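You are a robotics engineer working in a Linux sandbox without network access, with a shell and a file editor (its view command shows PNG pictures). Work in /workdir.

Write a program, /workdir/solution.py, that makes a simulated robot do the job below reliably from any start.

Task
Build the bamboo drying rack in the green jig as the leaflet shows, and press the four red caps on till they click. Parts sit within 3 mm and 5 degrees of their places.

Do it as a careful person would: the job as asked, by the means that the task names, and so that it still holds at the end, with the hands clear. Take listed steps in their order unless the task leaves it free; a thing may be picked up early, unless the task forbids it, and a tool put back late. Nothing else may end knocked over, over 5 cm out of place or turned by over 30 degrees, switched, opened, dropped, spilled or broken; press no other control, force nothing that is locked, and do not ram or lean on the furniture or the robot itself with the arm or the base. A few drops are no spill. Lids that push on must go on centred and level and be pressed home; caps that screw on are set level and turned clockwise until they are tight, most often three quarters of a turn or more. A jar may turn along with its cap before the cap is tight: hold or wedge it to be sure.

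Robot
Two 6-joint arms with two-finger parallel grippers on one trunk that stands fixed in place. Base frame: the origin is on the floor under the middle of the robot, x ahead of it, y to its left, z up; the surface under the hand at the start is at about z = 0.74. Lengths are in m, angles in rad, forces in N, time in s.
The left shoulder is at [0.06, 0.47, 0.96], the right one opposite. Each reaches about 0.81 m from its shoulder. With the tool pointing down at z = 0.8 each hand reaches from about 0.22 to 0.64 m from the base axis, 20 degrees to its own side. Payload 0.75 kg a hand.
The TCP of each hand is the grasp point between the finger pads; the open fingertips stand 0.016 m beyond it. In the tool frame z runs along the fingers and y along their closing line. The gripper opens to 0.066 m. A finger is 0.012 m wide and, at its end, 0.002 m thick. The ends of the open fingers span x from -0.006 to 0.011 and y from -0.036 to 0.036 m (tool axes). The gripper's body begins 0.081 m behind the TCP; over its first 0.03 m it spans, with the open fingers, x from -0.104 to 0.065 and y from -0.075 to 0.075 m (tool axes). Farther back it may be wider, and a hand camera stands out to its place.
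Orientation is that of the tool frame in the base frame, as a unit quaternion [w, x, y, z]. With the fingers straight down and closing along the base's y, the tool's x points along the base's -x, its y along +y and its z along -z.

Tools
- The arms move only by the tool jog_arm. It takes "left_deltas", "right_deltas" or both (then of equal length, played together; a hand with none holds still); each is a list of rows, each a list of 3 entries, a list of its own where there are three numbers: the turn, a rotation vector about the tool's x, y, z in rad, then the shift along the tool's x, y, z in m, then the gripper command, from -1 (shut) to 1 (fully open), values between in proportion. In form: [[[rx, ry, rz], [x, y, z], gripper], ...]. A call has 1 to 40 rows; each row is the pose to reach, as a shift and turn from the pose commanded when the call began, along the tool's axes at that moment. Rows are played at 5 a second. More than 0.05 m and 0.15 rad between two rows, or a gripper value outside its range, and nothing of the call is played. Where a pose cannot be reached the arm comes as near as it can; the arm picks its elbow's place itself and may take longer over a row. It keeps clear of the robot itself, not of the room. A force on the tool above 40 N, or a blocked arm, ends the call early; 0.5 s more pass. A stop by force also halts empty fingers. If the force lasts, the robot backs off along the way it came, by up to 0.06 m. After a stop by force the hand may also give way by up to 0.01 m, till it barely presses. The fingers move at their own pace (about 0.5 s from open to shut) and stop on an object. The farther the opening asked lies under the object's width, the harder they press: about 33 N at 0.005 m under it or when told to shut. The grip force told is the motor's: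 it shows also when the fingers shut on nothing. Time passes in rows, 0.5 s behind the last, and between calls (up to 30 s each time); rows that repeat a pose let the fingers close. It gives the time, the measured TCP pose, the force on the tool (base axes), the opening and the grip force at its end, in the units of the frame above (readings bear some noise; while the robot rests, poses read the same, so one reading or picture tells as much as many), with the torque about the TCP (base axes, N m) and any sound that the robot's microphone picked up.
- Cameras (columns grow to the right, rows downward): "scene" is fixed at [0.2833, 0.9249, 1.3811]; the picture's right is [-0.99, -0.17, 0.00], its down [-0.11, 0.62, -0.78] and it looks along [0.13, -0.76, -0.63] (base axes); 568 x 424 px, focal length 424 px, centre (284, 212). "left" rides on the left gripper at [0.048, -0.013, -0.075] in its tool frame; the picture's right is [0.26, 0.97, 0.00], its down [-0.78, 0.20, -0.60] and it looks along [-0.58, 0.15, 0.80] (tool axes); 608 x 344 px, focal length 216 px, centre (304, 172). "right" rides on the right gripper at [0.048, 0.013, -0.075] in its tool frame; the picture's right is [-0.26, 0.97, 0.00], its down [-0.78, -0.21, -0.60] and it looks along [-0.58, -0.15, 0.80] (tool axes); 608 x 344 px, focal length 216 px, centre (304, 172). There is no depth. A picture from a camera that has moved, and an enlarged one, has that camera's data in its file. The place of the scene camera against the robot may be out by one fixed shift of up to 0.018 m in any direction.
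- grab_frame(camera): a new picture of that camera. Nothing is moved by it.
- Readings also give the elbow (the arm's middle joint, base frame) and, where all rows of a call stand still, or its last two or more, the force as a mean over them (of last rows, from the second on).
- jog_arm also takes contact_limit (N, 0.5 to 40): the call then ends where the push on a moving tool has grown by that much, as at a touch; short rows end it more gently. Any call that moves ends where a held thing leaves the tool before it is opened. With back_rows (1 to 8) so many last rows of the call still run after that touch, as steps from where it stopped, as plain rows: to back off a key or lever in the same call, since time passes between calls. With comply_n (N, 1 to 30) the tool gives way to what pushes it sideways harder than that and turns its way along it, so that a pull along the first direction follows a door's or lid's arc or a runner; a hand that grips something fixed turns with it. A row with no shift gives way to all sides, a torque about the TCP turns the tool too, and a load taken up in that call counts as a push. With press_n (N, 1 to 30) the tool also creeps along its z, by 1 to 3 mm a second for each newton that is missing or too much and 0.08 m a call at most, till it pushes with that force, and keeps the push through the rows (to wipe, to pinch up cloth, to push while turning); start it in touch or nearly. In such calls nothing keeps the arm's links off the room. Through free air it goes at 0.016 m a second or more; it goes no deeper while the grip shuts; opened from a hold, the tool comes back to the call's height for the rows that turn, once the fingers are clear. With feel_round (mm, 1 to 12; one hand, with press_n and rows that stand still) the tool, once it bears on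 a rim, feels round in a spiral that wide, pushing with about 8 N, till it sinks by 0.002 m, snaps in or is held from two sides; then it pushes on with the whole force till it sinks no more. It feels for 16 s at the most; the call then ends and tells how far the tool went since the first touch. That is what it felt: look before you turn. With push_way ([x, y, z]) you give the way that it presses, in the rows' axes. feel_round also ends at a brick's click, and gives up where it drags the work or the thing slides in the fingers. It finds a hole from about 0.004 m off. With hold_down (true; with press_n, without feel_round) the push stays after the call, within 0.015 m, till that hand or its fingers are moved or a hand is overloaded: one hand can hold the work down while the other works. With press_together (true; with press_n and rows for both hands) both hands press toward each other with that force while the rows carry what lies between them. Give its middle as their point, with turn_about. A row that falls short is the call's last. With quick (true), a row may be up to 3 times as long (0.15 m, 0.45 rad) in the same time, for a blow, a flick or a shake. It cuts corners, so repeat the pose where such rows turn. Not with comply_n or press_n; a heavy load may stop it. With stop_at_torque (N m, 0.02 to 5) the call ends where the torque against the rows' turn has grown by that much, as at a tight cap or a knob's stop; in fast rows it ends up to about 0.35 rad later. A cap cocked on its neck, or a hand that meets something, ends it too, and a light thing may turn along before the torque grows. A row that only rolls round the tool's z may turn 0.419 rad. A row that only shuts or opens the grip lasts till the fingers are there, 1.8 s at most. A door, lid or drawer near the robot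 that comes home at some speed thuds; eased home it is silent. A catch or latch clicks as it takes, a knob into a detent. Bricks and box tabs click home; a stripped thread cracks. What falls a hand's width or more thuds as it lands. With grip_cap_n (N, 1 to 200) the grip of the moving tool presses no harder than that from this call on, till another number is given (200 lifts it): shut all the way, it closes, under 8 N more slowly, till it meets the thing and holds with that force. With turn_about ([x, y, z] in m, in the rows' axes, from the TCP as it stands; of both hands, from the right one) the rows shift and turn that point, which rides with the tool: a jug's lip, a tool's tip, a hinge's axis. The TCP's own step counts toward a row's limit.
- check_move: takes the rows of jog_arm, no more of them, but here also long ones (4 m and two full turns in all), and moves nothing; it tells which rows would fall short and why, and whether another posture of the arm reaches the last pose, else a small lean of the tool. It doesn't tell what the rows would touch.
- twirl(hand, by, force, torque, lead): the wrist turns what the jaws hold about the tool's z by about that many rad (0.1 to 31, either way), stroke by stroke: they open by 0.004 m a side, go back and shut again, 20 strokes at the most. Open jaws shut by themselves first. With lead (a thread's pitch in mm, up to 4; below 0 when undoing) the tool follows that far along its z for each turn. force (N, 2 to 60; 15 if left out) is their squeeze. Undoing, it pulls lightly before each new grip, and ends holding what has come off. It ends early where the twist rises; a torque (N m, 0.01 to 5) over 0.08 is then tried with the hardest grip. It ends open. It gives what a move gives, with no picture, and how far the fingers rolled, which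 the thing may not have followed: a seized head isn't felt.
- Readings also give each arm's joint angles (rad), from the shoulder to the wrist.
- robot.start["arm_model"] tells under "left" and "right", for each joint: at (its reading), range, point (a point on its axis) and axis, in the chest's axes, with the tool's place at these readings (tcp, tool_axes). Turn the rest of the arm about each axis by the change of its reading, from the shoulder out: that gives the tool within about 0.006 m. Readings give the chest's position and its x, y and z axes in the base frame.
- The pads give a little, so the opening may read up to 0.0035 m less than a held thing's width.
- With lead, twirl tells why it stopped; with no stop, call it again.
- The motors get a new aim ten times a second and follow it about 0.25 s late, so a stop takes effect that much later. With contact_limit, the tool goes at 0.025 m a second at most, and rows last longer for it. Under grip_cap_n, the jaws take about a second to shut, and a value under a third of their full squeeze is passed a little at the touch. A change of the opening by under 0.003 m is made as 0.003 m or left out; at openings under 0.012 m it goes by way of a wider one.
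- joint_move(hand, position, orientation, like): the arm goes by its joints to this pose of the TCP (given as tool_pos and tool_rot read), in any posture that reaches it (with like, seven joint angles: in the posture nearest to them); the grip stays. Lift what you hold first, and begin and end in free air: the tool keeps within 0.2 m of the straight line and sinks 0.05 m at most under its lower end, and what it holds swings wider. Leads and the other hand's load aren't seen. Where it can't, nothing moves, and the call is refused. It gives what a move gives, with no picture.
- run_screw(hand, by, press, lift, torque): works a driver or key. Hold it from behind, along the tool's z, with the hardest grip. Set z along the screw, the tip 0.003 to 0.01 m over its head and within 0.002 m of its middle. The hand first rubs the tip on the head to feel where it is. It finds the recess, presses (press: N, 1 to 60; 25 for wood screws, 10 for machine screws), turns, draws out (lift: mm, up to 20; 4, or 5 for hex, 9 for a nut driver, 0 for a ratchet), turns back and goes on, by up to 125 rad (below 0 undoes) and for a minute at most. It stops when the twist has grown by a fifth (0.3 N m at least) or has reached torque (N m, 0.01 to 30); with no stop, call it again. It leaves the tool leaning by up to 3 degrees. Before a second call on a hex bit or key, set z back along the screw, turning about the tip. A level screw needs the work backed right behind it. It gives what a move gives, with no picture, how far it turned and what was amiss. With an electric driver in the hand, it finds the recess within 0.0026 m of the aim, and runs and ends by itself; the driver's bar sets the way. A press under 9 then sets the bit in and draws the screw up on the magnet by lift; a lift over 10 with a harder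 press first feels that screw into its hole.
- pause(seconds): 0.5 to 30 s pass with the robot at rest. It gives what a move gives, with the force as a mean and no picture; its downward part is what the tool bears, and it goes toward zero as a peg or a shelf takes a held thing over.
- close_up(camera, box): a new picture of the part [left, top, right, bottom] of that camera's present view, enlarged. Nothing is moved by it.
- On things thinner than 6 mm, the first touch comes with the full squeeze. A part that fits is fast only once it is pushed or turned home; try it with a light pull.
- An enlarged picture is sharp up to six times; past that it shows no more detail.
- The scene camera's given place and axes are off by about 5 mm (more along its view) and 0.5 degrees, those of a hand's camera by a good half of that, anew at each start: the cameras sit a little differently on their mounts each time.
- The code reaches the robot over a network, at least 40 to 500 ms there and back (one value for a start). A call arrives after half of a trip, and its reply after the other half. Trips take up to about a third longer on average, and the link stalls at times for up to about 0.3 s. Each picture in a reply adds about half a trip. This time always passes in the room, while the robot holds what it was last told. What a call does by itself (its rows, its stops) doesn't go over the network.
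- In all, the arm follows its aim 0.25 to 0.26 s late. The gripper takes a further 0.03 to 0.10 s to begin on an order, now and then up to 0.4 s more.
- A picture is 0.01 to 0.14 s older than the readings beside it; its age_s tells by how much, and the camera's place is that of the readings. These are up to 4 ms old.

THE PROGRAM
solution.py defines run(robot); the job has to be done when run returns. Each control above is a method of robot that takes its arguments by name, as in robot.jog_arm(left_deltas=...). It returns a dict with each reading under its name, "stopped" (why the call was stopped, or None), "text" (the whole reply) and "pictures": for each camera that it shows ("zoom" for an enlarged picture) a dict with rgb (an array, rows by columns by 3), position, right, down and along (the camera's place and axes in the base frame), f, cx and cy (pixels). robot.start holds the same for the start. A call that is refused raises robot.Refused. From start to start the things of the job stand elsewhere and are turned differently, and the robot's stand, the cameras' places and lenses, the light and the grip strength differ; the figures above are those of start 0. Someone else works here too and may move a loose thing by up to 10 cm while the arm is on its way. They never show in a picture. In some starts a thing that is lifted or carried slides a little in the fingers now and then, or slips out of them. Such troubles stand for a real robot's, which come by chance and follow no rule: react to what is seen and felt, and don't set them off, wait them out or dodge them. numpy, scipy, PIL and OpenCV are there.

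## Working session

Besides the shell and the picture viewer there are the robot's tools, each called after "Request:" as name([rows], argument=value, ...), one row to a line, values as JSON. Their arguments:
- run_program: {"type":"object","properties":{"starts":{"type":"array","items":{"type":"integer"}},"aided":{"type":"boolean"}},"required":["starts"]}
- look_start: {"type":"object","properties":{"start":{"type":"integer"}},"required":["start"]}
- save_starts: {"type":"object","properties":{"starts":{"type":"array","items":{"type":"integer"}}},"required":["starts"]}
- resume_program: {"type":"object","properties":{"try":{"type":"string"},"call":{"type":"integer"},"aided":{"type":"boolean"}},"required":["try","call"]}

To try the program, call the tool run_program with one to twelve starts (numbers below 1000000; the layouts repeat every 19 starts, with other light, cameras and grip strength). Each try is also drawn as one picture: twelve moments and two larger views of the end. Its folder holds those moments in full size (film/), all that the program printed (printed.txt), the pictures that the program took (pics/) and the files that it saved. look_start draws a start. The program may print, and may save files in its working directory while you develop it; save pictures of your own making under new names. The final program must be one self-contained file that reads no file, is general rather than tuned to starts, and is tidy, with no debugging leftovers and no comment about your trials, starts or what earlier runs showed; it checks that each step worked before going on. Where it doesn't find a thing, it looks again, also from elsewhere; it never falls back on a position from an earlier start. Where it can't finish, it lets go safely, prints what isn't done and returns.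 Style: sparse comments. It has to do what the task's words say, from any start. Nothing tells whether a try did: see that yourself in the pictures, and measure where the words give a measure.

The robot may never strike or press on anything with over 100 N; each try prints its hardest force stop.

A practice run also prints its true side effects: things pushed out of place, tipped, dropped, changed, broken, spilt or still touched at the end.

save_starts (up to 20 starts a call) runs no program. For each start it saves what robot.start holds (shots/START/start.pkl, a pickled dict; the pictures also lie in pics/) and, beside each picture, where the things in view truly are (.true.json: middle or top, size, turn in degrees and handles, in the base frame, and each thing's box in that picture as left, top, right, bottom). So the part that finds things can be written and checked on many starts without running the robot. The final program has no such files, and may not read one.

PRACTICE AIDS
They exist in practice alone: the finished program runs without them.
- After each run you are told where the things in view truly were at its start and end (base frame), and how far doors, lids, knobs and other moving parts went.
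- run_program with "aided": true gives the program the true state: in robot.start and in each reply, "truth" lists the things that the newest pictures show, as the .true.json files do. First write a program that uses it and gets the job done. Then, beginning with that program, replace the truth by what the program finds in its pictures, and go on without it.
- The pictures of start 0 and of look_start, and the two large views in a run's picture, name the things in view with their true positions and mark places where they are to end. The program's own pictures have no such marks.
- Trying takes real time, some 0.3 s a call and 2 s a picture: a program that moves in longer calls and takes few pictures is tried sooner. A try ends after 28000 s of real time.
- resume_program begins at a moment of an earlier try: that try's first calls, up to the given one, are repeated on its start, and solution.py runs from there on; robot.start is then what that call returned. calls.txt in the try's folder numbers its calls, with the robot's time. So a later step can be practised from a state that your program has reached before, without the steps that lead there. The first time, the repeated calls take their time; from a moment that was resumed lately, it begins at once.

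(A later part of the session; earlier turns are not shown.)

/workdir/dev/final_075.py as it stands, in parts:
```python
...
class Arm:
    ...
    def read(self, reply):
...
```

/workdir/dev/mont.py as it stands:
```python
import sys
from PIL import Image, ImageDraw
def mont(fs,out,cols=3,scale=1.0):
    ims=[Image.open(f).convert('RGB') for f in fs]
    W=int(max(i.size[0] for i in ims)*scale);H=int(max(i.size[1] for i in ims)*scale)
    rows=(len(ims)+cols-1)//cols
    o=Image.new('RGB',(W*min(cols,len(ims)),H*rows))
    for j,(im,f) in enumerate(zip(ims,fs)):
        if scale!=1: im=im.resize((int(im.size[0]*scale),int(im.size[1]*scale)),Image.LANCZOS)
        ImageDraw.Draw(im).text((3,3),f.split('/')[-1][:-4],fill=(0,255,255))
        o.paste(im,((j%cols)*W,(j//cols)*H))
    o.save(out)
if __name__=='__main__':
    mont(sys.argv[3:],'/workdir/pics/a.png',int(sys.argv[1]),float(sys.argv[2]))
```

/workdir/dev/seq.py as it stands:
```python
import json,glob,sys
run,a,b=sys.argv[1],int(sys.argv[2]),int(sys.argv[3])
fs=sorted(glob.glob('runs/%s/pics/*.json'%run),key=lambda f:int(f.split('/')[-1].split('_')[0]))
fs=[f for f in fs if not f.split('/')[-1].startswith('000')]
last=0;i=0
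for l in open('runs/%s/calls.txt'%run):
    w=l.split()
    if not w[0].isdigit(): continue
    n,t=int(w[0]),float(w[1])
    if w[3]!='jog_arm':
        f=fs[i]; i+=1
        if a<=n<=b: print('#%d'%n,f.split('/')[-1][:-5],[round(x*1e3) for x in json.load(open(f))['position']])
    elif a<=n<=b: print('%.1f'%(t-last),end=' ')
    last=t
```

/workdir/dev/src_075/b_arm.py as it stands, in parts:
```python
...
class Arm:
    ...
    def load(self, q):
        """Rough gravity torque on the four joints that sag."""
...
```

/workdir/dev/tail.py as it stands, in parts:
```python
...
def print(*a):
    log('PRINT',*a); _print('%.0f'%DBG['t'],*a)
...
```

```bash
cd /workdir && python dev/seq.py 075_start7005 1 1235 2>/dev/null | cut -c1-170 | grep -n "" | sed -n 18,260p
```

```text
18:2.7 #38 048_zoom [352, -72, 938]
19:2.1 #40 051_zoom [373, -198, 972]
20:2.3 #42 053_zoom [460, -92, 910]
21:2.9 #44 056_zoom [395, -35, 953]
22:2.5 #46 058_zoom [324, 9, 887]
23:2.5 #48 061_zoom [325, 41, 919]
24:2.3 #50 063_zoom [146, 62, 887]
25:2.9 #52 066_zoom [252, -157, 966]
26:7.6 2.3 #55 070_zoom [329, 608, 1142]
27:1.9 #57 072_zoom [423, 608, 1107]
28:2.6 #59 075_zoom [427, 388, 1105]
29:2.0 #61 077_zoom [334, 389, 1146]
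30:3.0 #63 079_zoom [341, 183, 1087]
31:2.2 #65 082_zoom [335, 234, 1169]
32:3.0 3.6 #68 086_zoom [275, -137, 1117]
33:3.0 #70 088_zoom [346, -22, 1021]
34:2.8 #72 090_zoom [332, -267, 1135]
35:2.0 #74 093_zoom [423, -267, 1103]
36:3.4 4.8 #77 097_zoom [411, 17, 1051]
37:12.1 5.5 #80 101_zoom [457, -360, 950]
38:8.5 #82 104_zoom [455, -239, 921]
39:10.3 1.0 #85 108_right [584, -306, 842]
40:1.3 1.1 1.0 1.2 1.0 1.0 1.1 1.1 1.0 1.0 #96 120_right [582, -309, 796]
41:2.9 1.4 2.2 6.6 #101 126_right [274, 66, 868]
42:1.9 #103 128_right [269, 53, 821]
43:1.4 1.0 1.0 1.0 1.0 1.0 1.0 1.8 1.9 1.8 1.8 1.8 1.4 1.6 1.4 1.4 1.6 2.4 5.7 2.0 #124 152_zoom [329, 611, 1138]
44:2.0 #126 154_zoom [425, 608, 1104]
45:2.6 #128 156_zoom [430, 388, 1106]
46:2.0 #130 158_zoom [334, 386, 1145]
47:2.8 #132 160_zoom [344, 181, 1087]
48:2.1 #134 163_zoom [337, 236, 1167]
49:2.9 3.6 #137 166_zoom [275, -141, 1120]
50:2.9 #139 168_zoom [346, -24, 1024]
51:2.8 #141 170_zoom [331, -266, 1135]
52:2.0 #143 173_zoom [423, -268, 1104]
53:3.4 4.6 #146 176_zoom [415, 18, 1051]
54:7.9 #148 179_zoom [412, -1, 945]
55:8.0 #150 181_zoom [399, 124, 943]
56:7.3 #152 184_left [350, 31, 888]
57:2.3 1.0 0.9 1.1 1.0 1.1 1.0 1.0 1.0 1.0 1.0 #164 196_left [348, 30, 846]
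58:2.9 1.4 1.9 1.5 #169 202_left [351, 30, 902]
59:1.8 #171 204_left [353, 44, 868]
60:1.4 1.0 1.0 1.1 1.0 1.1 1.0 1.9 1.8 1.8 1.8 1.8 1.5 1.6 1.4 2.0 3.9 #189 223_zoom [410, -1, 947]
61:8.3 #191 226_zoom [420, 122, 949]
62:10.4 1.0 #194 229_zoom [595, 188, 963]
63:5.1 #196 231_zoom [498, 154, 930]
64:3.8 #198 234_left [578, 243, 872]
65:1.2 1.1 1.1 1.0 1.0 1.0 1.1 #206 242_left [576, 248, 831]
66:2.6 1.5 1.8 3.7 #211 247_left [321, 232, 916]
67:1.9 1.0 1.0 1.0 1.1 1.0 1.0 1.0 1.0 1.1 1.0 1.4 1.6 1.4 2.0 6.6 #228 266_zoom [452, 206, 937]
68:4.2 #230 268_zoom [333, 182, 959]
69:3.6 #232 270_left [383, 227, 887]
70:2.0 1.0 1.0 1.1 0.9 1.0 1.1 1.0 0.9 1.2 #243 281_left [380, 230, 844]
71:1.8 1.4 2.3 3.8 #248 287_left [363, 273, 908]
72:2.0 #250 289_left [361, 259, 874]
73:1.3 1.2 1.0 1.0 1.0 1.0 1.0 1.8 1.9 1.8 1.8 1.8 1.4 1.6 1.4 2.2 4.0 #268 308_zoom [406, 336, 933]
74:4.2 #270 310_zoom [402, 214, 964]
75:3.2 #272 312_zoom [414, 341, 964]
76:4.6 #274 314_zoom [397, 480, 931]
77:5.4 #276 317_left [340, 414, 870]
78:1.2 1.0 1.0 1.0 0.9 #282 323_left [335, 413, 835]
79:1.8 1.4 2.3 3.8 #287 328_left [469, 233, 948]
80:2.3 #289 330_left [471, 232, 920]
81:1.5 1.0 1.0 1.1 1.0 1.0 1.0 1.2 2.7 2.6 #300 342_left [470, 234, 896]
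82:1.9 1.1 1.0 1.0 1.0 1.0 1.0 1.0 1.5 1.6 1.4 1.8 3.8 #314 356_zoom [430, 168, 967]
83:4.8 #316 359_zoom [560, 182, 964]
84:6.5 #318 361_zoom [424, 276, 963]
85:4.6 #320 363_zoom [406, 419, 932]
86:5.6 #322 365_left [393, 346, 871]
87:1.1 1.1 1.0 1.0 1.0 1.0 1.0 1.1 1.1 1.0 #333 376_left [389, 348, 834]
88:1.7 1.4 2.2 4.2 #338 382_left [319, 192, 948]
89:2.2 #340 384_left [322, 188, 920]
90:1.5 1.0 1.0 1.1 1.0 1.1 1.2 2.6 #349 393_left [315, 189, 893]
91:1.7 1.0 1.0 1.0 1.0 1.0 1.0 1.0 1.1 1.0 1.4 1.6 1.4 2.1 2.3 #365 410_zoom [259, 158, 969]
92:4.6 #367 412_zoom [388, 169, 965]
93:11.9 #369 414_zoom [398, -29, 972]
94:6.8 #371 417_zoom [418, 57, 909]
95:4.9 #373 419_left [328, -36, 877]
96:1.2 1.0 1.0 1.0 1.2 1.0 1.0 1.0 1.0 #383 429_left [324, -36, 836]
97:1.8 1.4 2.0 3.3 #388 434_left [345, 234, 917]
98:2.1 #390 436_left [344, 237, 885]
99:1.2 1.0 1.0 1.0 1.1 1.0 1.2 2.6 #399 446_left [339, 239, 860]
100:1.5 1.1 1.1 1.1 1.5 1.5 1.0 1.0 1.0 1.0 1.0 1.1 1.4 1.4 1.0 1.0 1.0 1.0 1.0 1.4 1.4 1.6 1.4 1.8 2.7 #425 472_zoom [421, 190, 955]
101:4.8 #427 475_zoom [407, 299, 942]
102:6.5 #429 477_zoom [343, -72, 955]
103:6.2 #431 479_zoom [405, 18, 931]
104:4.9 #433 481_left [305, -104, 854]
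105:1.2 1.1 1.2 1.0 1.0 1.1 1.0 1.0 1.0 1.0 #444 492_left [303, -103, 818]
106:1.7 1.4 2.2 3.5 #449 498_left [309, 194, 900]
107:2.2 #451 500_left [309, 196, 868]
108:1.4 1.0 1.0 1.0 1.1 1.0 1.0 1.0 1.0 1.0 1.2 2.6 2.6 #465 514_left [302, 198, 842]
109:1.6 1.1 1.5 1.4 1.0 1.4 1.4 1.0 1.0 1.0 1.0 1.4 1.4 1.0 1.1 1.0 1.0 1.4 1.4 1.0 1.1 1.0 1.0 1.4 1.1 1.4 1.4 1.4 1.8 2.9 #496 546_zoom [418, 146, 952]
110:4.8 #498 548_zoom [405, 256, 941]
111:2.6 #500 550_zoom [395, 184, 950]
112:2.3 #502 552_zoom [404, 280, 931]
113:5.4 #504 554_left [364, 195, 909]
114:1.2 1.0 1.0 1.0 1.0 1.0 1.0 1.0 1.1 #514 564_left [360, 197, 872]
115:1.8 1.4 1.4 1.0 1.0 1.4 1.8 1.4 1.8 2.3 #525 576_zoom [419, 145, 955]
116:4.8 #527 578_zoom [407, 257, 943]
117:5.0 4.3 #530 581_zoom [420, -201, 918]
118:5.0 #532 583_zoom [414, -76, 937]
119:2.9 #534 585_right [361, -138, 872]
120:1.2 1.0 1.0 1.0 1.0 1.0 1.0 1.0 1.1 0.9 #545 597_right [360, -139, 833]
121:1.9 1.4 2.2 2.4 #550 602_right [332, -13, 909]
122:1.8 1.0 1.0 1.0 1.0 1.1 1.0 1.2 1.0 1.0 1.0 1.4 1.4 1.4 2.0 5.3 5.0 #568 620_zoom [397, -28, 969]
123:6.8 #570 623_zoom [418, 58, 911]
124:4.9 #572 625_left [325, -35, 869]
125:1.2 1.1 1.0 1.0 1.0 1.1 1.0 1.0 1.0 1.0 #583 636_left [321, -38, 831]
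126:1.8 1.4 2.0 2.9 #588 641_left [342, 155, 914]
127:2.0 #590 643_left [340, 156, 882]
128:1.4 1.0 1.0 1.1 1.0 1.2 2.6 #598 651_left [334, 157, 856]
129:1.6 1.0 1.0 1.0 1.4 1.5 1.0 1.0 1.0 1.5 1.6 1.4 1.9 2.6 #613 667_zoom [419, 102, 954]
130:4.8 #615 669_zoom [405, 212, 939]
131:4.7 4.3 #618 672_zoom [494, -242, 920]
132:6.8 #620 674_zoom [458, -142, 913]
133:4.3 #622 676_right [432, -187, 878]
134:1.2 1.0 1.0 1.0 1.0 1.0 1.0 0.9 #631 685_right [428, -188, 839]
135:1.8 1.5 2.0 2.8 #636 690_right [331, -12, 907]
136:1.8 1.0 1.0 1.2 1.0 1.0 1.0 1.1 1.1 1.0 1.0 1.4 1.6 1.4 2.2 5.3 5.1 #654 709_zoom [397, -30, 970]
137:6.8 #656 711_zoom [415, 56, 907]
138:4.8 #658 713_left [331, -39, 879]
139:1.1 1.1 1.0 1.0 1.0 1.0 1.0 1.0 1.0 #668 723_left [325, -35, 837]
140:1.7 1.5 2.0 2.4 #673 728_left [344, 111, 919]
141:2.0 #675 731_left [344, 111, 890]
142:1.5 1.0 1.0 1.0 1.0 1.2 2.6 #683 739_left [341, 113, 861]
143:1.6 1.0 1.0 1.4 1.4 1.4 1.5 1.0 1.0 1.4 1.6 1.4 1.6 2.4 #698 754_zoom [422, 63, 955]
144:4.6 #700 756_zoom [407, 171, 939]
145:5.1 4.2 #703 759_zoom [421, -297, 918]
146:6.8 #705 761_zoom [383, -197, 918]
147:9.3 #707 764_right [514, -253, 831]
148:1.2 1.0 1.0 1.0 1.0 1.0 1.1 1.0 1.0 #717 774_right [512, -258, 791]
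149:1.8 1.4 2.2 6.4 #722 779_right [290, 103, 881]
150:2.3 #724 781_right [288, 103, 846]
151:1.5 1.0 1.0 1.0 1.0 1.0 1.1 1.2 2.7 #734 791_right [283, 102, 823]
152:2.9 #736 793_right [285, 105, 824]
153:2.8 #738 795_right [276, 104, 820]
154:1.6 1.0 1.4 1.4 1.0 1.0 1.0 1.0 1.1 1.4 1.6 1.4 1.6 4.1 #753 811_zoom [335, 79, 928]
155:2.0 #755 813_zoom [394, 72, 953]
156:6.8 4.8 #758 816_zoom [376, 22, 957]
157:2.2 #760 818_zoom [344, 113, 952]
158:3.4 #762 820_zoom [408, 330, 1090]
159:4.4 #764 822_zoom [401, 166, 963]
160:6.5 #766 824_zoom [445, 413, 965]
161:4.5 #768 826_zoom [429, 549, 932]
162:4.5 #770 828_left [373, 483, 875]
163:1.2 1.0 1.0 1.0 1.0 #776 834_left [368, 482, 843]
164:1.9 1.3 2.2 4.0 #781 839_left [470, 232, 945]
165:2.0 #783 841_left [473, 232, 916]
166:1.4 1.0 1.0 1.0 1.1 1.0 1.0 1.2 2.6 2.6 2.7 2.6 2.6 2.6 2.6 1.4 1.1 1.0 1.0 1.4 1.0 1.0 2.1 #807 866_left [472, 231, 916]
167:1.4 1.0 1.0 1.0 1.1 1.2 2.5 2.9 2.6 2.6 2.6 2.7 2.6 1.4 1.0 1.0 1.0 1.4 1.0 1.0 1.0 1.8 #830 889_left [472, 232, 914]
168:1.3 1.0 1.2 1.0 1.1 1.0 1.2 2.6 2.7 #840 900_left [468, 237, 890]
169:1.6 1.0 1.0 1.0 1.0 1.4 1.7 1.4 1.6 3.8 #851 911_zoom [430, 167, 974]
170:4.8 #853 913_zoom [561, 181, 976]
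171:5.2 #855 915_zoom [489, 476, 970]
172:4.6 #857 917_zoom [512, 613, 928]
173:4.6 #859 919_left [432, 556, 866]
174:1.2 1.0 1.0 1.0 1.0 #865 925_left [430, 557, 832]
175:1.8 1.4 2.0 4.0 #870 930_left [318, 231, 943]
176:2.0 #872 932_left [320, 230, 914]
177:1.4 1.0 1.0 1.1 1.0 1.0 1.0 1.0 1.0 1.2 2.6 2.7 #885 946_left [315, 233, 888]
178:1.8 1.0 1.0 1.1 1.0 1.0 1.0 1.4 1.6 1.4 1.8 2.2 #898 959_zoom [260, 159, 981]
179:4.6 #900 961_zoom [389, 168, 979]
180:8.4 5.0 #903 964_zoom [502, -93, 907]
181:2.0 #905 966_zoom [431, -20, 890]
182:4.3 #907 968_zoom [291, 15, 1015]
183:2.8 #909 970_zoom [206, -84, 1159]
184:5.7 #911 972_right [489, -46, 835]
185:1.2 1.0 1.0 1.1 1.0 1.0 1.0 1.0 1.0 1.1 1.1 #923 984_right [490, -48, 790]
186:1.8 1.5 2.0 2.8 #928 990_right [284, -20, 870]
187:#929 991_zoom [284, -20, 870]
188:1.8 1.0 1.0 1.1 1.1 1.0 1.1 1.1 1.0 1.0 1.1 1.0 1.0 1.4 1.6 1.4 2.2 5.3 5.6 #949 1011_zoom [285, -11, 934]
189:3.0 #951 1013_zoom [424, 56, 933]
190:3.9 #953 1015_left [331, 17, 870]
191:1.2 1.0 1.0 1.0 1.0 1.0 1.1 1.0 1.0 #963 1025_left [326, 19, 825]
192:1.8 1.4 2.2 3.5 #968 1030_left [425, 309, 932]
193:#969 1031_zoom [425, 309, 932]
194:2.2 #971 1033_left [424, 309, 910]
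195:#972 1034_zoom [424, 309, 910]
196:1.6 1.1 1.0 1.0 1.0 1.2 2.6 2.6 #981 1043_left [418, 310, 881]
197:#982 1044_zoom [418, 310, 881]
198:1.6 1.0 1.0 1.0 1.0 1.5 #989 1052_left [419, 311, 878]
199:#990 1053_zoom [419, 311, 878]
200:3.6 1.4 1.6 1.4 1.7 3.4 4.4 #998 1061_zoom [529, -82, 945]
201:1.9 #1000 1063_zoom [470, -7, 933]
202:3.7 #1002 1065_zoom [290, 16, 1014]
203:2.8 #1004 1067_zoom [206, -84, 1159]
204:5.6 #1006 1069_right [472, -84, 856]
205:1.2 1.1 1.0 1.0 1.0 1.0 1.0 1.1 0.9 1.1 1.0 #1018 1081_right [471, -85, 811]
206:1.7 1.5 2.0 2.6 #1023 1086_right [332, -64, 885]
207:#1024 1087_zoom [332, -64, 885]
208:2.1 1.0 1.0 1.0 1.0 1.0 1.0 1.0 1.0 1.0 1.1 1.0 1.4 1.6 1.4 2.2 5.3 5.6 #1043 1107_zoom [290, -9, 932]
209:2.9 #1045 1109_zoom [420, 58, 933]
210:3.2 #1047 1111_left [351, 31, 874]
211:1.2 1.0 1.0 1.0 1.0 1.0 1.0 1.0 1.1 1.0 1.0 #1059 1123_left [346, 32, 829]
212:1.9 1.4 2.0 3.2 #1064 1128_left [276, 303, 939]
213:#1065 1129_zoom [276, 303, 939]
214:2.2 #1067 1131_left [278, 305, 910]
215:#1068 1132_zoom [278, 305, 910]
216:1.7 1.0 1.0 1.0 1.1 1.0 1.2 1.2 2.6 2.7 #1079 1143_left [273, 304, 887]
217:#1080 1144_zoom [273, 304, 887]
218:1.6 1.1 1.2 1.0 1.0 1.0 1.0 1.4 #1089 1153_left [274, 304, 880]
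219:#1090 1154_zoom [274, 304, 880]
220:3.6 1.4 1.6 1.4 1.8 3.1 5.6 #1098 1162_zoom [629, -336, 931]
221:6.8 #1100 1164_zoom [538, -207, 902]
222:4.0 #1102 1167_right [565, -309, 832]
223:1.1 1.0 1.0 1.1 1.0 1.0 1.0 1.0 1.0 1.0 1.0 #1114 1179_right [568, -314, 791]
224:1.8 1.4 2.0 3.5 #1119 1184_right [410, 2, 910]
225:#1120 1185_zoom [410, 2, 910]
226:2.2 #1122 1187_right [413, 5, 879]
227:#1123 1188_zoom [413, 5, 878]
228:1.5 1.2 1.0 1.0 1.0 1.1 1.1 2.7 #1132 1197_right [409, 2, 849]
229:#1133 1198_zoom [409, 2, 849]
230:1.6 1.0 1.0 1.0 1.4 #1139 1204_right [411, 5, 845]
231:#1140 1205_zoom [411, 5, 845]
232:3.6 1.4 1.6 1.4 1.4 3.5 #1147 1212_zoom [547, -254, 917]
233:2.3 #1149 1214_zoom [465, -109, 928]
234:2.4 #1151 1216_right [482, -140, 863]
235:1.2 1.1 1.1 1.0 1.0 1.0 1.0 1.1 1.0 1.1 1.1 #1163 1228_right [480, -146, 816]
236:1.8 1.4 2.2 3.0 #1168 1233_right [287, 0, 921]
237:#1169 1234_zoom [287, 0, 921]
238:2.2 #1171 1236_right [288, 2, 904]
239:#1172 1237_zoom [288, 2, 904]
240:1.7 1.1 1.1 1.0 1.0 1.0 1.0 1.2 2.6 2.6 2.7 2.7 2.6 2.6 2.6 1.4 1.0 1.0 1.1 1.0 1.1 1.0 2.0 #1196 1262_right [289, 2, 902]
241:#1197 1263_zoom [289, 2, 902]
242:1.5 1.1 1.0 1.0 1.1 1.0 1.0 1.1 1.0 1.2 2.7 #1209 1275_right [287, 0, 873]
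243:#1210 1276_zoom [287, 0, 873]
244:1.6 1.0 1.0 1.1 1.4 #1216 1282_right [287, 2, 870]
245:#1217 1283_zoom [287, 2, 870]
246:3.7 3.4 1.4 1.7 1.3 1.7 6.0 4.8 #1226 1292_zoom [378, 25, 958]
247:3.8 #1228 1294_zoom [371, 233, 1074]
248:1.8 #1230 1296_zoom [410, 329, 1089]
249:4.4 #1232 1298_zoom [402, 166, 964]
250:6.3 4.4 2.8 
```

```bash
cd /workdir && sed -n 102,126p runs/075_start7005/calls.txt | tr '\n' ';'; ls runs/075_start7005/pics | grep png | sort -n | awk -F_ '$1>=120 && $1<=226' | tr '\n' ' '; P=runs/075_start7005/pics; python dev/mont.py 3 0.75 $P/126_right.png $P/128_right.png $P/176_zoom.png $P/179_zoom.png $P/181_zoom.png $P/184_left.png $P/196_left.png $P/223_zoom.png $P/226_zoom.png
```

```text
102 206.0 s jog_arm;103 206.2 s grab_frame;104 207.6 s jog_arm;105 208.6 s jog_arm;106 209.6 s jog_arm;107 210.6 s jog_arm;108 211.6 s jog_arm;109 212.6 s jog_arm;110 213.6 s jog_arm;111 215.4 s jog_arm;112 217.3 s jog_arm;113 219.1 s jog_arm;114 220.9 s jog_arm;115 222.7 s jog_arm;116 224.1 s jog_arm;117 225.7 s jog_arm;118 227.1 s jog_arm;119 228.5 s jog_arm;120 230.1 s jog_arm;121 232.5 s jog_arm;122 238.2 s jog_arm;123 240.2 s jog_arm;124 240.5 s close_up;125 242.5 s jog_arm;126 242.8 s close_up;120_right.png 126_right.png 128_right.png 152_zoom.png 154_zoom.png 156_zoom.png 158_zoom.png 160_zoom.png 163_zoom.png 166_zoom.png 168_zoom.png 170_zoom.png 173_zoom.png 176_zoom.png 179_zoom.png 181_zoom.png 184_left.png 196_left.png 202_left.png 204_left.png 223_zoom.png 226_zoom.png 
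```

View /workdir/pics/a.png

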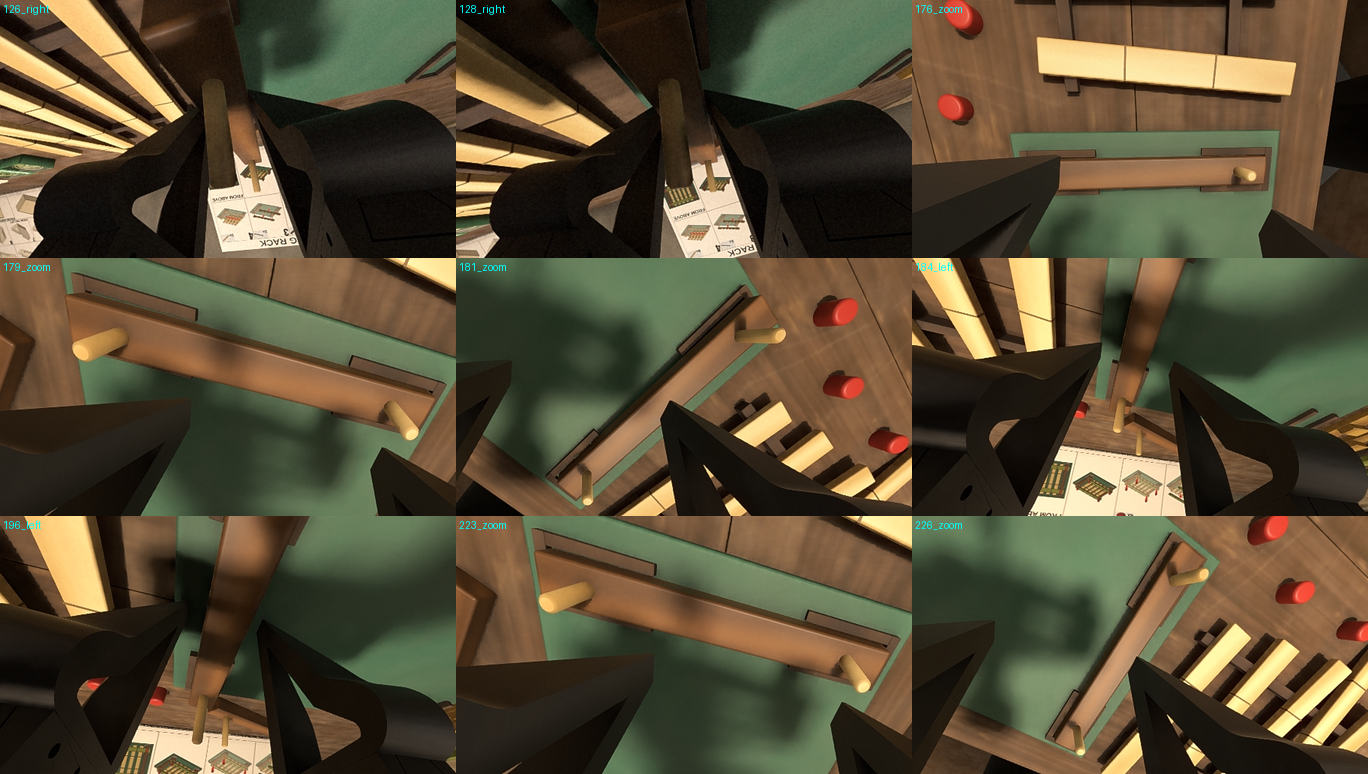

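```bash
cd /workdir && cmp solution.py dev/final_075.py && cat > solution.py <<'EOF'
def run(robot):
    print(robot.start.get("stopped"))
    print(robot.start["text"])
EOF
```

```text
(no output)
```

Request:
resume_program(try="076_start7014", call=1056)

```text
start 7014: the program ran to its end; ended at 1521 s after 0 calls; force stops 0; side effects: none; picture: runs/077_start7014/film.png
truly, at the start (base frame, m): dowelled foot middle [0.596, 0.17, 0.767], turned 180.0 degrees; notched rail middle [0.474, 0.316, 0.748], turned -7.0 degrees; green cover strip middle [0.436, 0.432, 0.756], turned 4.0 degrees; dowelled foot middle [0.61, -0.051, 0.767], turned 34.0 degrees; notched rail middle [0.405, 0.377, 0.748], turned 1.0 degrees; green cover strip middle [0.404, 0.532, 0.744], turned 0.0 degrees; bamboo slat middle [0.397, -0.097, 0.756], turned 2.0 degrees; bamboo slat middle [0.405, -0.146, 0.756], turned 0.0 degrees; bamboo slat middle [0.429, -0.201, 0.756], turned -5.0 degrees; bamboo slat middle [0.392, -0.266, 0.756], turned -1.0 degrees; bamboo slat middle [0.405, -0.308, 0.756], turned 0.0 degrees; dowel cap middle [0.533, -0.328, 0.749], turned -180.0 degrees; dowel cap middle [0.327, -0.367, 0.749], turned -70.0 degrees; dowel cap middle [0.571, -0.195, 0.749], turned 135.0 degrees; dowel cap middle [0.427, -0.351, 0.749], turned 98.0 degrees; red cracker pack middle [0.36, -0.425, 0.75], turned -2.0 degrees
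truly, at the end (base frame, m): dowelled foot middle [0.41, -0.006, 0.779], turned -90.0 degrees; notched rail middle [0.485, 0.116, 0.778], turned -90.0 degrees; green cover strip middle [0.485, 0.116, 0.79], turned -90.0 degrees; dowelled foot middle [0.409, 0.238, 0.779], turned 90.0 degrees; notched rail middle [0.335, 0.116, 0.778], turned -90.0 degrees; green cover strip middle [0.335, 0.116, 0.79], turned -90.0 degrees; bamboo slat middle [0.409, 0.2, 0.782], turned 0.0 degrees; bamboo slat middle [0.41, 0.158, 0.782], turned 0.0 degrees; bamboo slat middle [0.411, 0.116, 0.782], turned 0.0 degrees; bamboo slat middle [0.409, 0.074, 0.782], turned -180.0 degrees; bamboo slat middle [0.41, 0.032, 0.782], turned 0.0 degrees; dowel cap middle [0.533, -0.328, 0.749], turned -180.0 degrees; dowel cap middle [0.327, -0.367, 0.749], turned -70.0 degrees; dowel cap middle [0.484, 0.238, 0.803], turned 177.0 degrees; yellow cracker pack middle [0.36, -0.515, 0.75], turned 2.0 degrees; red cracker pack middle [0.36, -0.425, 0.75], turned -2.0 degrees
None
t: 1520.9
left_tool_pos: [0.3382, 0.2365, 0.8298]
left_tool_rot: [-0.009, 0.36, 0.933, 0.001]
left_wrist_force: [3.3, -1.9, -1.5]
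left_wrist_torque: [0.11, 0.03, -0.04]
left_finger_gap: 0.0
left_grasp_force: 25.6
left_joint angles: [0.696, 0.291, 0.0, 2.011, 0.005, 0.857, -0.044]
left_elbow: [0.1699, 0.3778, 1.2299]
right_tool_pos: [0.2962, -0.4934, 1.0564]
right_tool_rot: [-0.018, 0.001, 1.0, -0.004]
right_wrist_force: [0.1, -0.9, -0.8]
right_wrist_torque: [0.0, 0.0, 0.01]
right_finger_gap: 0.0442
right_grasp_force: 0.0
right_joint angles: [-0.091, -0.38, 0.0, 1.967, -0.01, 1.59, -0.089]
right_elbow: [0.0041, -0.4651, 1.261]
left joints allow a turn about the tool's z of: [2.967, -2.967]
chest position: [0.0, 0.0, 0.96]
chest axes: [[1.0, 0.0, 0.0], [0.0, 1.0, 0.0], [0.0, 0.0, 1.0]]
heard: snap
```

Request:
resume_program(try="075_start7005", call=119)

```text
start 7005: the program ran to its end; ended at 229 s after 0 calls; force stops 1, the hardest at 40 N; side effects: none; picture: runs/078_start7005/film.png
truly, at the start (base frame, m): dowelled foot middle [0.612, 0.151, 0.767], turned -29.0 degrees; notched rail middle [0.413, 0.362, 0.748], turned 4.0 degrees; green cover strip middle [0.436, 0.493, 0.756], turned -1.0 degrees; dowelled foot middle [0.462, -0.304, 0.767], turned 87.0 degrees; notched rail middle [0.405, 0.424, 0.748], turned -2.0 degrees; green cover strip middle [0.507, 0.557, 0.756], turned -8.0 degrees; bamboo slat middle [0.391, -0.036, 0.756], turned -5.0 degrees; bamboo slat middle [0.405, -0.096, 0.756], turned 0.0 degrees; bamboo slat middle [0.42, -0.159, 0.756], turned -2.0 degrees; bamboo slat middle [0.48, -0.204, 0.755], turned 1.0 degrees; bamboo slat middle [0.405, -0.258, 0.756], turned 0.0 degrees; dowel cap middle [0.563, -0.009, 0.749], turned 87.0 degrees; dowel cap middle [0.543, -0.07, 0.749], turned 52.0 degrees; dowel cap middle [0.639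, -0.272, 0.749], turned 92.0 degrees; dowel cap middle [0.553, -0.156, 0.749], turned 175.0 degrees; red cracker pack middle [0.36, -0.375, 0.75], turned -2.0 degrees
truly, at the end (base frame, m): dowelled foot middle [0.612, 0.151, 0.767], turned -29.0 degrees; notched rail middle [0.413, 0.362, 0.748], turned 4.0 degrees; green cover strip middle [0.436, 0.493, 0.756], turned -1.0 degrees; dowelled foot middle [0.411, 0.043, 0.782], turned -90.0 degrees; notched rail middle [0.405, 0.424, 0.748], turned -2.0 degrees; green cover strip middle [0.507, 0.557, 0.756], turned -8.0 degrees; bamboo slat middle [0.391, -0.036, 0.756], turned -5.0 degrees; bamboo slat middle [0.405, -0.096, 0.756], turned 0.0 degrees; bamboo slat middle [0.42, -0.159, 0.756], turned -2.0 degrees; bamboo slat middle [0.48, -0.204, 0.755], turned 1.0 degrees; bamboo slat middle [0.405, -0.258, 0.756], turned 0.0 degrees; dowel cap middle [0.563, -0.009, 0.749], turned 87.0 degrees; dowel cap middle [0.543, -0.07, 0.749], turned 52.0 degrees; dowel cap middle [0.639, -0.272, 0.749], turned 92.0 degrees; dowel cap middle [0.553, -0.156, 0.749], turned 175.0 degrees; red cracker pack middle [0.36, -0.375, 0.75], turned -2.0 degrees
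stopped in row 3 (right hand): the force on the tool passed its limit at 40 N (the readings are from after the stop); the commanded pose is now the measured one
t: 228.5
left_tool_pos: [0.3084, 0.4828, 1.0543]
left_tool_rot: [0.015, -0.011, 0.999, -0.046]
left_wrist_force: [0.6, 0.4, -0.1]
left_wrist_torque: [0.06, -0.03, 0.03]
left_finger_gap: 0.0661
left_grasp_force: 0.1
left_joint angles: [-0.127, -0.379, 0.0, 1.976, 0.096, 1.527, -0.11]
left_elbow: [0.0048, 0.463, 1.2612]
right_tool_pos: [0.3562, 0.0571, 0.7755]
right_tool_rot: [0.279, -0.057, 0.959, -0.003]
right_wrist_force: [2.4, 4.9, -3.8]
right_wrist_torque: [-0.06, 0.02, -0.16]
right_finger_gap: 0.0412
right_grasp_force: 2.3
right_joint angles: [1.222, 0.997, 0.0, 1.019, -0.632, 0.988, 1.422]
right_elbow: [0.1571, -0.203, 1.073]
right joints allow a turn about the tool's z of: [1.571, -4.363]
chest position: [-0.0001, 0.0001, 0.9598]
chest axes: [[1.0, 0.0, -0.0001], [0.0, 1.0, -0.0001], [0.0001, 0.0001, 1.0]]
stops so far: 1, the hardest at 40 N
stopped in row 3 (right hand): the force on the tool passed its limit at 40 N (the readings are from after the stop); the commanded pose is now the measured one
```

```bash
cd /workdir && cp dev/final_075.py solution.py && cmp solution.py runs/076_start7023/solution.py && echo restored
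```

```text
restored
```

```bash
cd /workdir && grep -n "stopped" solution.py; cat > dev/surv.py <<'EOF'
import json,glob,sys
# pictures taken from high up after the opening survey, with the calls before them
for run in sys.argv[1:]:
    fs=sorted(glob.glob('runs/%s/pics/*.json'%run),key=lambda f:int(f.split('/')[-1].split('_')[0]))
    fs=[f for f in fs if not f.split('/')[-1].startswith('000')]
    lines=[];cur='';last=0;i=0
    for l in open('runs/%s/calls.txt'%run):
        w=l.split()
        if not w[0].isdigit(): continue
        n,t=int(w[0]),float(w[1])
        if w[3]!='jog_arm':
            f=fs[i];i+=1
            p=[round(x*1e3) for x in json.load(open(f))['position']]
            lines.append((n,p,cur+'#%d %s %s'%(n,f.split('/')[-1][:-5],p)));cur=''
        else: cur+='%.1f '%(t-last)
        last=t
    print('==',run)
    prev=-99
    for k,(n,p,s) in enumerate(lines):
        if n>85 and p[2]>1125 and p[1]>500:
            if k-prev>6:
                for m in lines[k-8:k+1]: print('  ',m[2][-130:])
                print()
            prev=k
EOF
python dev/surv.py 076_start7016 076_start7023 075_start7008
```

```text
263:            if reply["stopped"] or astray or "out of reach" in reply["text"]:
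265:                raise Trouble(f"the {self.hand} arm stopped" if reply["stopped"] else "a pose is out of reach")
== 076_start7016
   5.8 #765 820_zoom [410, 412, 970]
   4.3 #767 823_zoom [403, 554, 934]
   4.3 #769 825_left [331, 478, 872]
   0.8 0.8 0.7 0.8 0.8 0.7 #776 832_left [330, 479, 838]
   1.4 1.2 2.3 1.4 4.5 #782 838_zoom [379, 1, 963]
   7.2 #784 840_zoom [426, 123, 937]
   1.8 #786 842_zoom [424, 258, 941]
   6.2 #788 844_zoom [396, 121, 961]
   7.7 #790 846_zoom [401, 565, 1146]

== 076_start7023
== 075_start7008
   6.4 4.9 #130 159_zoom [442, -58, 905]
   6.6 #132 161_zoom [552, -103, 943]
   6.5 #134 164_right [528, -144, 829]
   2.0 1.1 1.0 1.1 1.0 1.0 1.1 1.0 1.1 1.0 #145 175_right [526, -148, 785]
   2.8 1.5 2.4 1.6 2.5 4.8 4.9 #153 185_zoom [349, 27, 956]
   4.2 #155 187_zoom [364, 190, 1089]
   2.2 #157 189_zoom [362, 326, 1091]
   4.3 #159 191_zoom [350, 164, 955]
   6.1 #161 194_zoom [351, 610, 1138]

   7.0 #431 480_zoom [360, -89, 960]
   6.4 #433 482_zoom [359, 20, 920]
   4.6 #435 484_left [260, -103, 858]
   1.5 1.0 1.1 1.0 1.1 1.1 1.0 1.1 #444 493_left [254, -99, 816]
   1.9 1.4 2.8 1.6 2.6 #450 499_zoom [348, 27, 942]
   4.4 #452 502_zoom [361, 190, 1088]
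   2.2 #454 504_zoom [361, 328, 1090]
   4.2 #456 506_zoom [345, 165, 954]
   5.6 #458 508_zoom [352, 610, 1135]

   4.5 3.9 #627 682_zoom [342, -238, 927]
   4.8 #629 685_zoom [347, -115, 950]
   3.2 #631 687_right [294, -170, 879]
   1.3 1.0 1.0 1.0 1.1 1.0 1.0 1.1 1.0 1.0 #642 698_right [291, -173, 837]
   1.9 1.4 2.3 1.6 2.5 3.8 4.9 #650 706_zoom [343, 28, 952]
   4.3 #652 708_zoom [360, 191, 1086]
   2.2 #654 710_zoom [359, 328, 1088]
   4.2 #656 712_zoom [344, 166, 952]
   5.7 #658 714_zoom [354, 612, 1132]

   8.0 3.9 #689 746_zoom [348, -325, 922]
   5.1 #691 749_zoom [356, -203, 945]
   3.1 #693 751_right [275, -243, 872]
   1.2 1.1 1.0 1.1 1.0 1.1 1.0 1.0 1.1 1.0 #704 762_right [272, -243, 833]
   1.8 1.4 2.7 1.8 3.3 4.8 #711 769_zoom [344, 28, 951]
   4.2 #713 771_zoom [360, 190, 1085]
   2.3 #715 773_zoom [361, 328, 1087]
   4.3 #717 775_zoom [345, 166, 951]
   6.2 #719 777_zoom [353, 611, 1133]
```

```bash
cd /workdir && python dev/seq.py 076_start7023 1 1170 2>/dev/null | grep -n -B2 -A3 -E "^1\.[3-9] 1\.[1-4] 2\.[0-9] 1\.[2-8] " | cut -c1-150 | head -60; python dev/mont.py 4 0.55 runs/075_start7008/pics/175_right.png runs/075_start7008/pics/493_left.png runs/075_start7008/pics/698_right.png runs/075_start7008/pics/762_right.png runs/076_start7016/pics/832_left.png
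```

```text
160-4.2 #762 818_left [404, 413, 882]
161-0.9 0.8 0.8 0.9 0.8 0.8 0.8 0.8 0.8 0.8 #773 829_left [401, 416, 843]
162:1.5 1.2 2.0 1.4 2.2 4.4 #780 836_zoom [322, -6, 936]
163-4.5 #782 839_zoom [360, 161, 1008]
164-1.8 #784 841_zoom [358, 293, 1011]
165-4.3 #786 843_zoom [378, 111, 988]
```

```bash
cd /workdir && cmp solution.py dev/final_075.py && cat > solution.py <<'EOF'
def run(robot):
    print(robot.start.get("stopped"))
EOF
```

```text
(no output)
```

Request:
resume_program(try="075_start7008", call=148)

```text
start 7008: the program ran to its end; ended at 280 s after 0 calls; force stops 0; side effects: none; picture: runs/079_start7008/film.png
truly, at the start (base frame, m): dowelled foot middle [0.566, 0.323, 0.767], turned -168.0 degrees; notched rail middle [0.364, 0.387, 0.748], turned 0.0 degrees; green cover strip middle [0.388, 0.486, 0.756], turned 0.0 degrees; dowelled foot middle [0.542, -0.035, 0.767], turned 2.0 degrees; notched rail middle [0.34, 0.439, 0.748], turned 3.0 degrees; green cover strip middle [0.475, 0.547, 0.756], turned 2.0 degrees; bamboo slat middle [0.374, -0.036, 0.756], turned -6.0 degrees; bamboo slat middle [0.357, -0.087, 0.756], turned 0.0 degrees; bamboo slat middle [0.371, -0.145, 0.756], turned 1.0 degrees; bamboo slat middle [0.346, -0.19, 0.756], turned -2.0 degrees; bamboo slat middle [0.352, -0.275, 0.756], turned -11.0 degrees; dowel cap middle [0.62, -0.026, 0.749], turned 119.0 degrees; dowel cap middle [0.616, -0.156, 0.749], turned -24.0 degrees; dowel cap middle [0.503, -0.185, 0.749], turned 160.0 degrees; dowel cap middle [0.554, -0.211, 0.749], turned -102.0 degrees; red cracker pack middle [0.31, -0.375, 0.75], turned -2.0 degrees
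truly, at the end (base frame, m): dowelled foot middle [0.36, 0.043, 0.779], turned -90.0 degrees; notched rail middle [0.364, 0.387, 0.748], turned 0.0 degrees; green cover strip middle [0.388, 0.486, 0.756], turned 0.0 degrees; dowelled foot middle [0.54, -0.04, 0.767], turned 2.0 degrees; notched rail middle [0.34, 0.439, 0.748], turned 3.0 degrees; green cover strip middle [0.475, 0.547, 0.756], turned 2.0 degrees; bamboo slat middle [0.374, -0.036, 0.756], turned -6.0 degrees; bamboo slat middle [0.357, -0.087, 0.756], turned 0.0 degrees; bamboo slat middle [0.371, -0.145, 0.756], turned 1.0 degrees; bamboo slat middle [0.346, -0.19, 0.756], turned -2.0 degrees; bamboo slat middle [0.352, -0.275, 0.756], turned -11.0 degrees; dowel cap middle [0.62, -0.026, 0.749], turned 119.0 degrees; dowel cap middle [0.616, -0.156, 0.749], turned -24.0 degrees; dowel cap middle [0.503, -0.185, 0.749], turned 160.0 degrees; dowel cap middle [0.554, -0.211, 0.749], turned -102.0 degrees; green cracker pack middle [0.465, -0.42, 0.75], turned -87.0 degrees
stopped in row 6 (right hand): the held thing left the tool; the commanded pose is now the measured one
```

Request:
resume_program(try="076_start7016", call=779)

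```text
start 7016: the program ran to its end; ended at 1059 s after 0 calls; force stops 0; side effects: none; picture: runs/080_start7016/film.png
truly, at the start (base frame, m): dowelled foot middle [0.589, 0.156, 0.767], turned -17.0 degrees; notched rail middle [0.444, 0.327, 0.748], turned 0.0 degrees; green cover strip middle [0.43, 0.439, 0.756], turned 2.0 degrees; dowelled foot middle [0.578, -0.11, 0.767], turned -10.0 degrees; notched rail middle [0.447, 0.371, 0.748], turned 0.0 degrees; green cover strip middle [0.402, 0.495, 0.756], turned 4.0 degrees; bamboo slat middle [0.423, -0.1, 0.756], turned 1.0 degrees; bamboo slat middle [0.403, -0.153, 0.756], turned 1.0 degrees; bamboo slat middle [0.404, -0.212, 0.756], turned 0.0 degrees; bamboo slat middle [0.414, -0.269, 0.756], turned 0.0 degrees; bamboo slat middle [0.435, -0.338, 0.753], turned 15.0 degrees; dowel cap middle [0.645, -0.111, 0.749], turned 174.0 degrees; dowel cap middle [0.392, -0.05, 0.749], turned 160.0 degrees; dowel cap middle [0.659, 0.112, 0.749], turned 101.0 degrees; dowel cap middle [0.62, -0.29, 0.749], turned -46.0 degrees
truly, at the end (base frame, m): dowelled foot middle [0.411, 0.238, 0.779], turned 90.0 degrees; notched rail middle [0.335, 0.116, 0.778], turned -90.0 degrees; green cover strip middle [0.43, 0.439, 0.756], turned 2.0 degrees; dowelled foot middle [0.41, -0.006, 0.779], turned -90.0 degrees; notched rail middle [0.486, 0.115, 0.778], turned -90.0 degrees; green cover strip middle [0.398, 0.483, 0.756], turned 8.0 degrees; bamboo slat middle [0.41, 0.2, 0.782], turned 0.0 degrees; bamboo slat middle [0.41, 0.158, 0.782], turned 0.0 degrees; bamboo slat middle [0.411, 0.116, 0.782], turned 0.0 degrees; bamboo slat middle [0.409, 0.074, 0.782], turned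 -180.0 degrees; bamboo slat middle [0.409, 0.032, 0.782], turned 180.0 degrees; dowel cap middle [0.392, -0.05, 0.749], turned 160.0 degrees; dowel cap middle [0.659, 0.112, 0.749], turned 101.0 degrees; dowel cap middle [0.62, -0.29, 0.749], turned -46.0 degrees; yellow cracker pack middle [0.36, -0.515, 0.75], turned 2.0 degrees; red cracker pack middle [0.36, -0.425, 0.75], turned -2.0 degrees
stopped in row 7 (left hand): the held thing left the tool; the commanded pose is now the measured one
```

Request:
resume_program(try="076_start7023", call=776)

```text
start 7023: the program ran to its end; ended at 1100 s after 0 calls; force stops 0; side effects: none; picture: runs/081_start7023/film.png
truly, at the start (base frame, m): dowelled foot middle [0.567, 0.186, 0.767], turned -3.0 degrees; notched rail middle [0.417, 0.329, 0.748], turned 0.0 degrees; green cover strip middle [0.467, 0.434, 0.756], turned 4.0 degrees; dowelled foot middle [0.637, 0.26, 0.767], turned -174.0 degrees; notched rail middle [0.415, 0.371, 0.748], turned 0.0 degrees; green cover strip middle [0.435, 0.493, 0.756], turned 0.0 degrees; bamboo slat middle [0.418, -0.073, 0.756], turned 1.0 degrees; bamboo slat middle [0.463, -0.132, 0.756], turned -3.0 degrees; bamboo slat middle [0.398, -0.191, 0.756], turned -8.0 degrees; bamboo slat middle [0.408, -0.251, 0.756], turned -2.0 degrees; bamboo slat middle [0.424, -0.297, 0.756], turned -2.0 degrees; dowel cap middle [0.599, -0.032, 0.749], turned 80.0 degrees; dowel cap middle [0.593, -0.14, 0.749], turned -95.0 degrees; dowel cap middle [0.556, -0.301, 0.749], turned 124.0 degrees; dowel cap middle [0.564, -0.344, 0.749], turned 44.0 degrees; red cracker pack middle [0.36, -0.425, 0.75], turned -2.0 degrees
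truly, at the end (base frame, m): dowelled foot middle [0.409, -0.007, 0.779], turned 90.0 degrees; notched rail middle [0.335, 0.114, 0.778], turned -90.0 degrees; green cover strip middle [0.461, 0.432, 0.756], turned 4.0 degrees; dowelled foot middle [0.409, 0.236, 0.779], turned -90.0 degrees; notched rail middle [0.484, 0.115, 0.778], turned -90.0 degrees; green cover strip middle [0.484, 0.114, 0.79], turned -90.0 degrees; bamboo slat middle [0.41, 0.198, 0.782], turned 0.0 degrees; bamboo slat middle [0.409, 0.156, 0.782], turned 0.0 degrees; bamboo slat middle [0.41, 0.114, 0.782], turned 0.0 degrees; bamboo slat middle [0.409, 0.073, 0.782], turned -180.0 degrees; bamboo slat middle [0.411, 0.03, 0.782], turned 0.0 degrees; dowel cap middle [0.599, -0.032, 0.749], turned 80.0 degrees; dowel cap middle [0.593, -0.14, 0.749], turned -95.0 degrees; dowel cap middle [0.556, -0.301, 0.749], turned 124.0 degrees; dowel cap middle [0.564, -0.344, 0.749], turned 44.0 degrees; yellow cracker pack middle [0.36, -0.515, 0.75], turned 2.0 degrees
stopped in row 5 (left hand): the held thing left the tool; the commanded pose is now the measured one
```

```bash
cd /workdir && cp dev/final_075.py solution.py && cmp solution.py runs/076_start7023/solution.py && echo restored; grep -n -E "open\(|truth|pickle|import " solution.py; python -c "import ast;ast.parse(open('solution.py').read());print('parses')"; cat runs/07[56]_start70*/printed.txt | sort | uniq -c; grep -l "has been moved" runs/07[56]_start70*/printed.txt | wc -l
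```

```text
restored
2:from collections import Counter, namedtuple
3:from contextlib import suppress
4:from functools import lru_cache
5:from itertools import cycle, product
7:import cv2
8:import numpy as np
9:from numpy.linalg import norm
10:from scipy.optimize import least_squares
parses
     24 The rack is built.
      4 Trouble: a cap has been moved.
      2 Trouble: a cover did not go in.
      1 Trouble: a foot has been moved.
      1 Trouble: a rail did not go in.
      4 Trouble: a rail has been moved.
      3 Trouble: the left arm stopped.
      5 Trouble: the right arm stopped.
8
```

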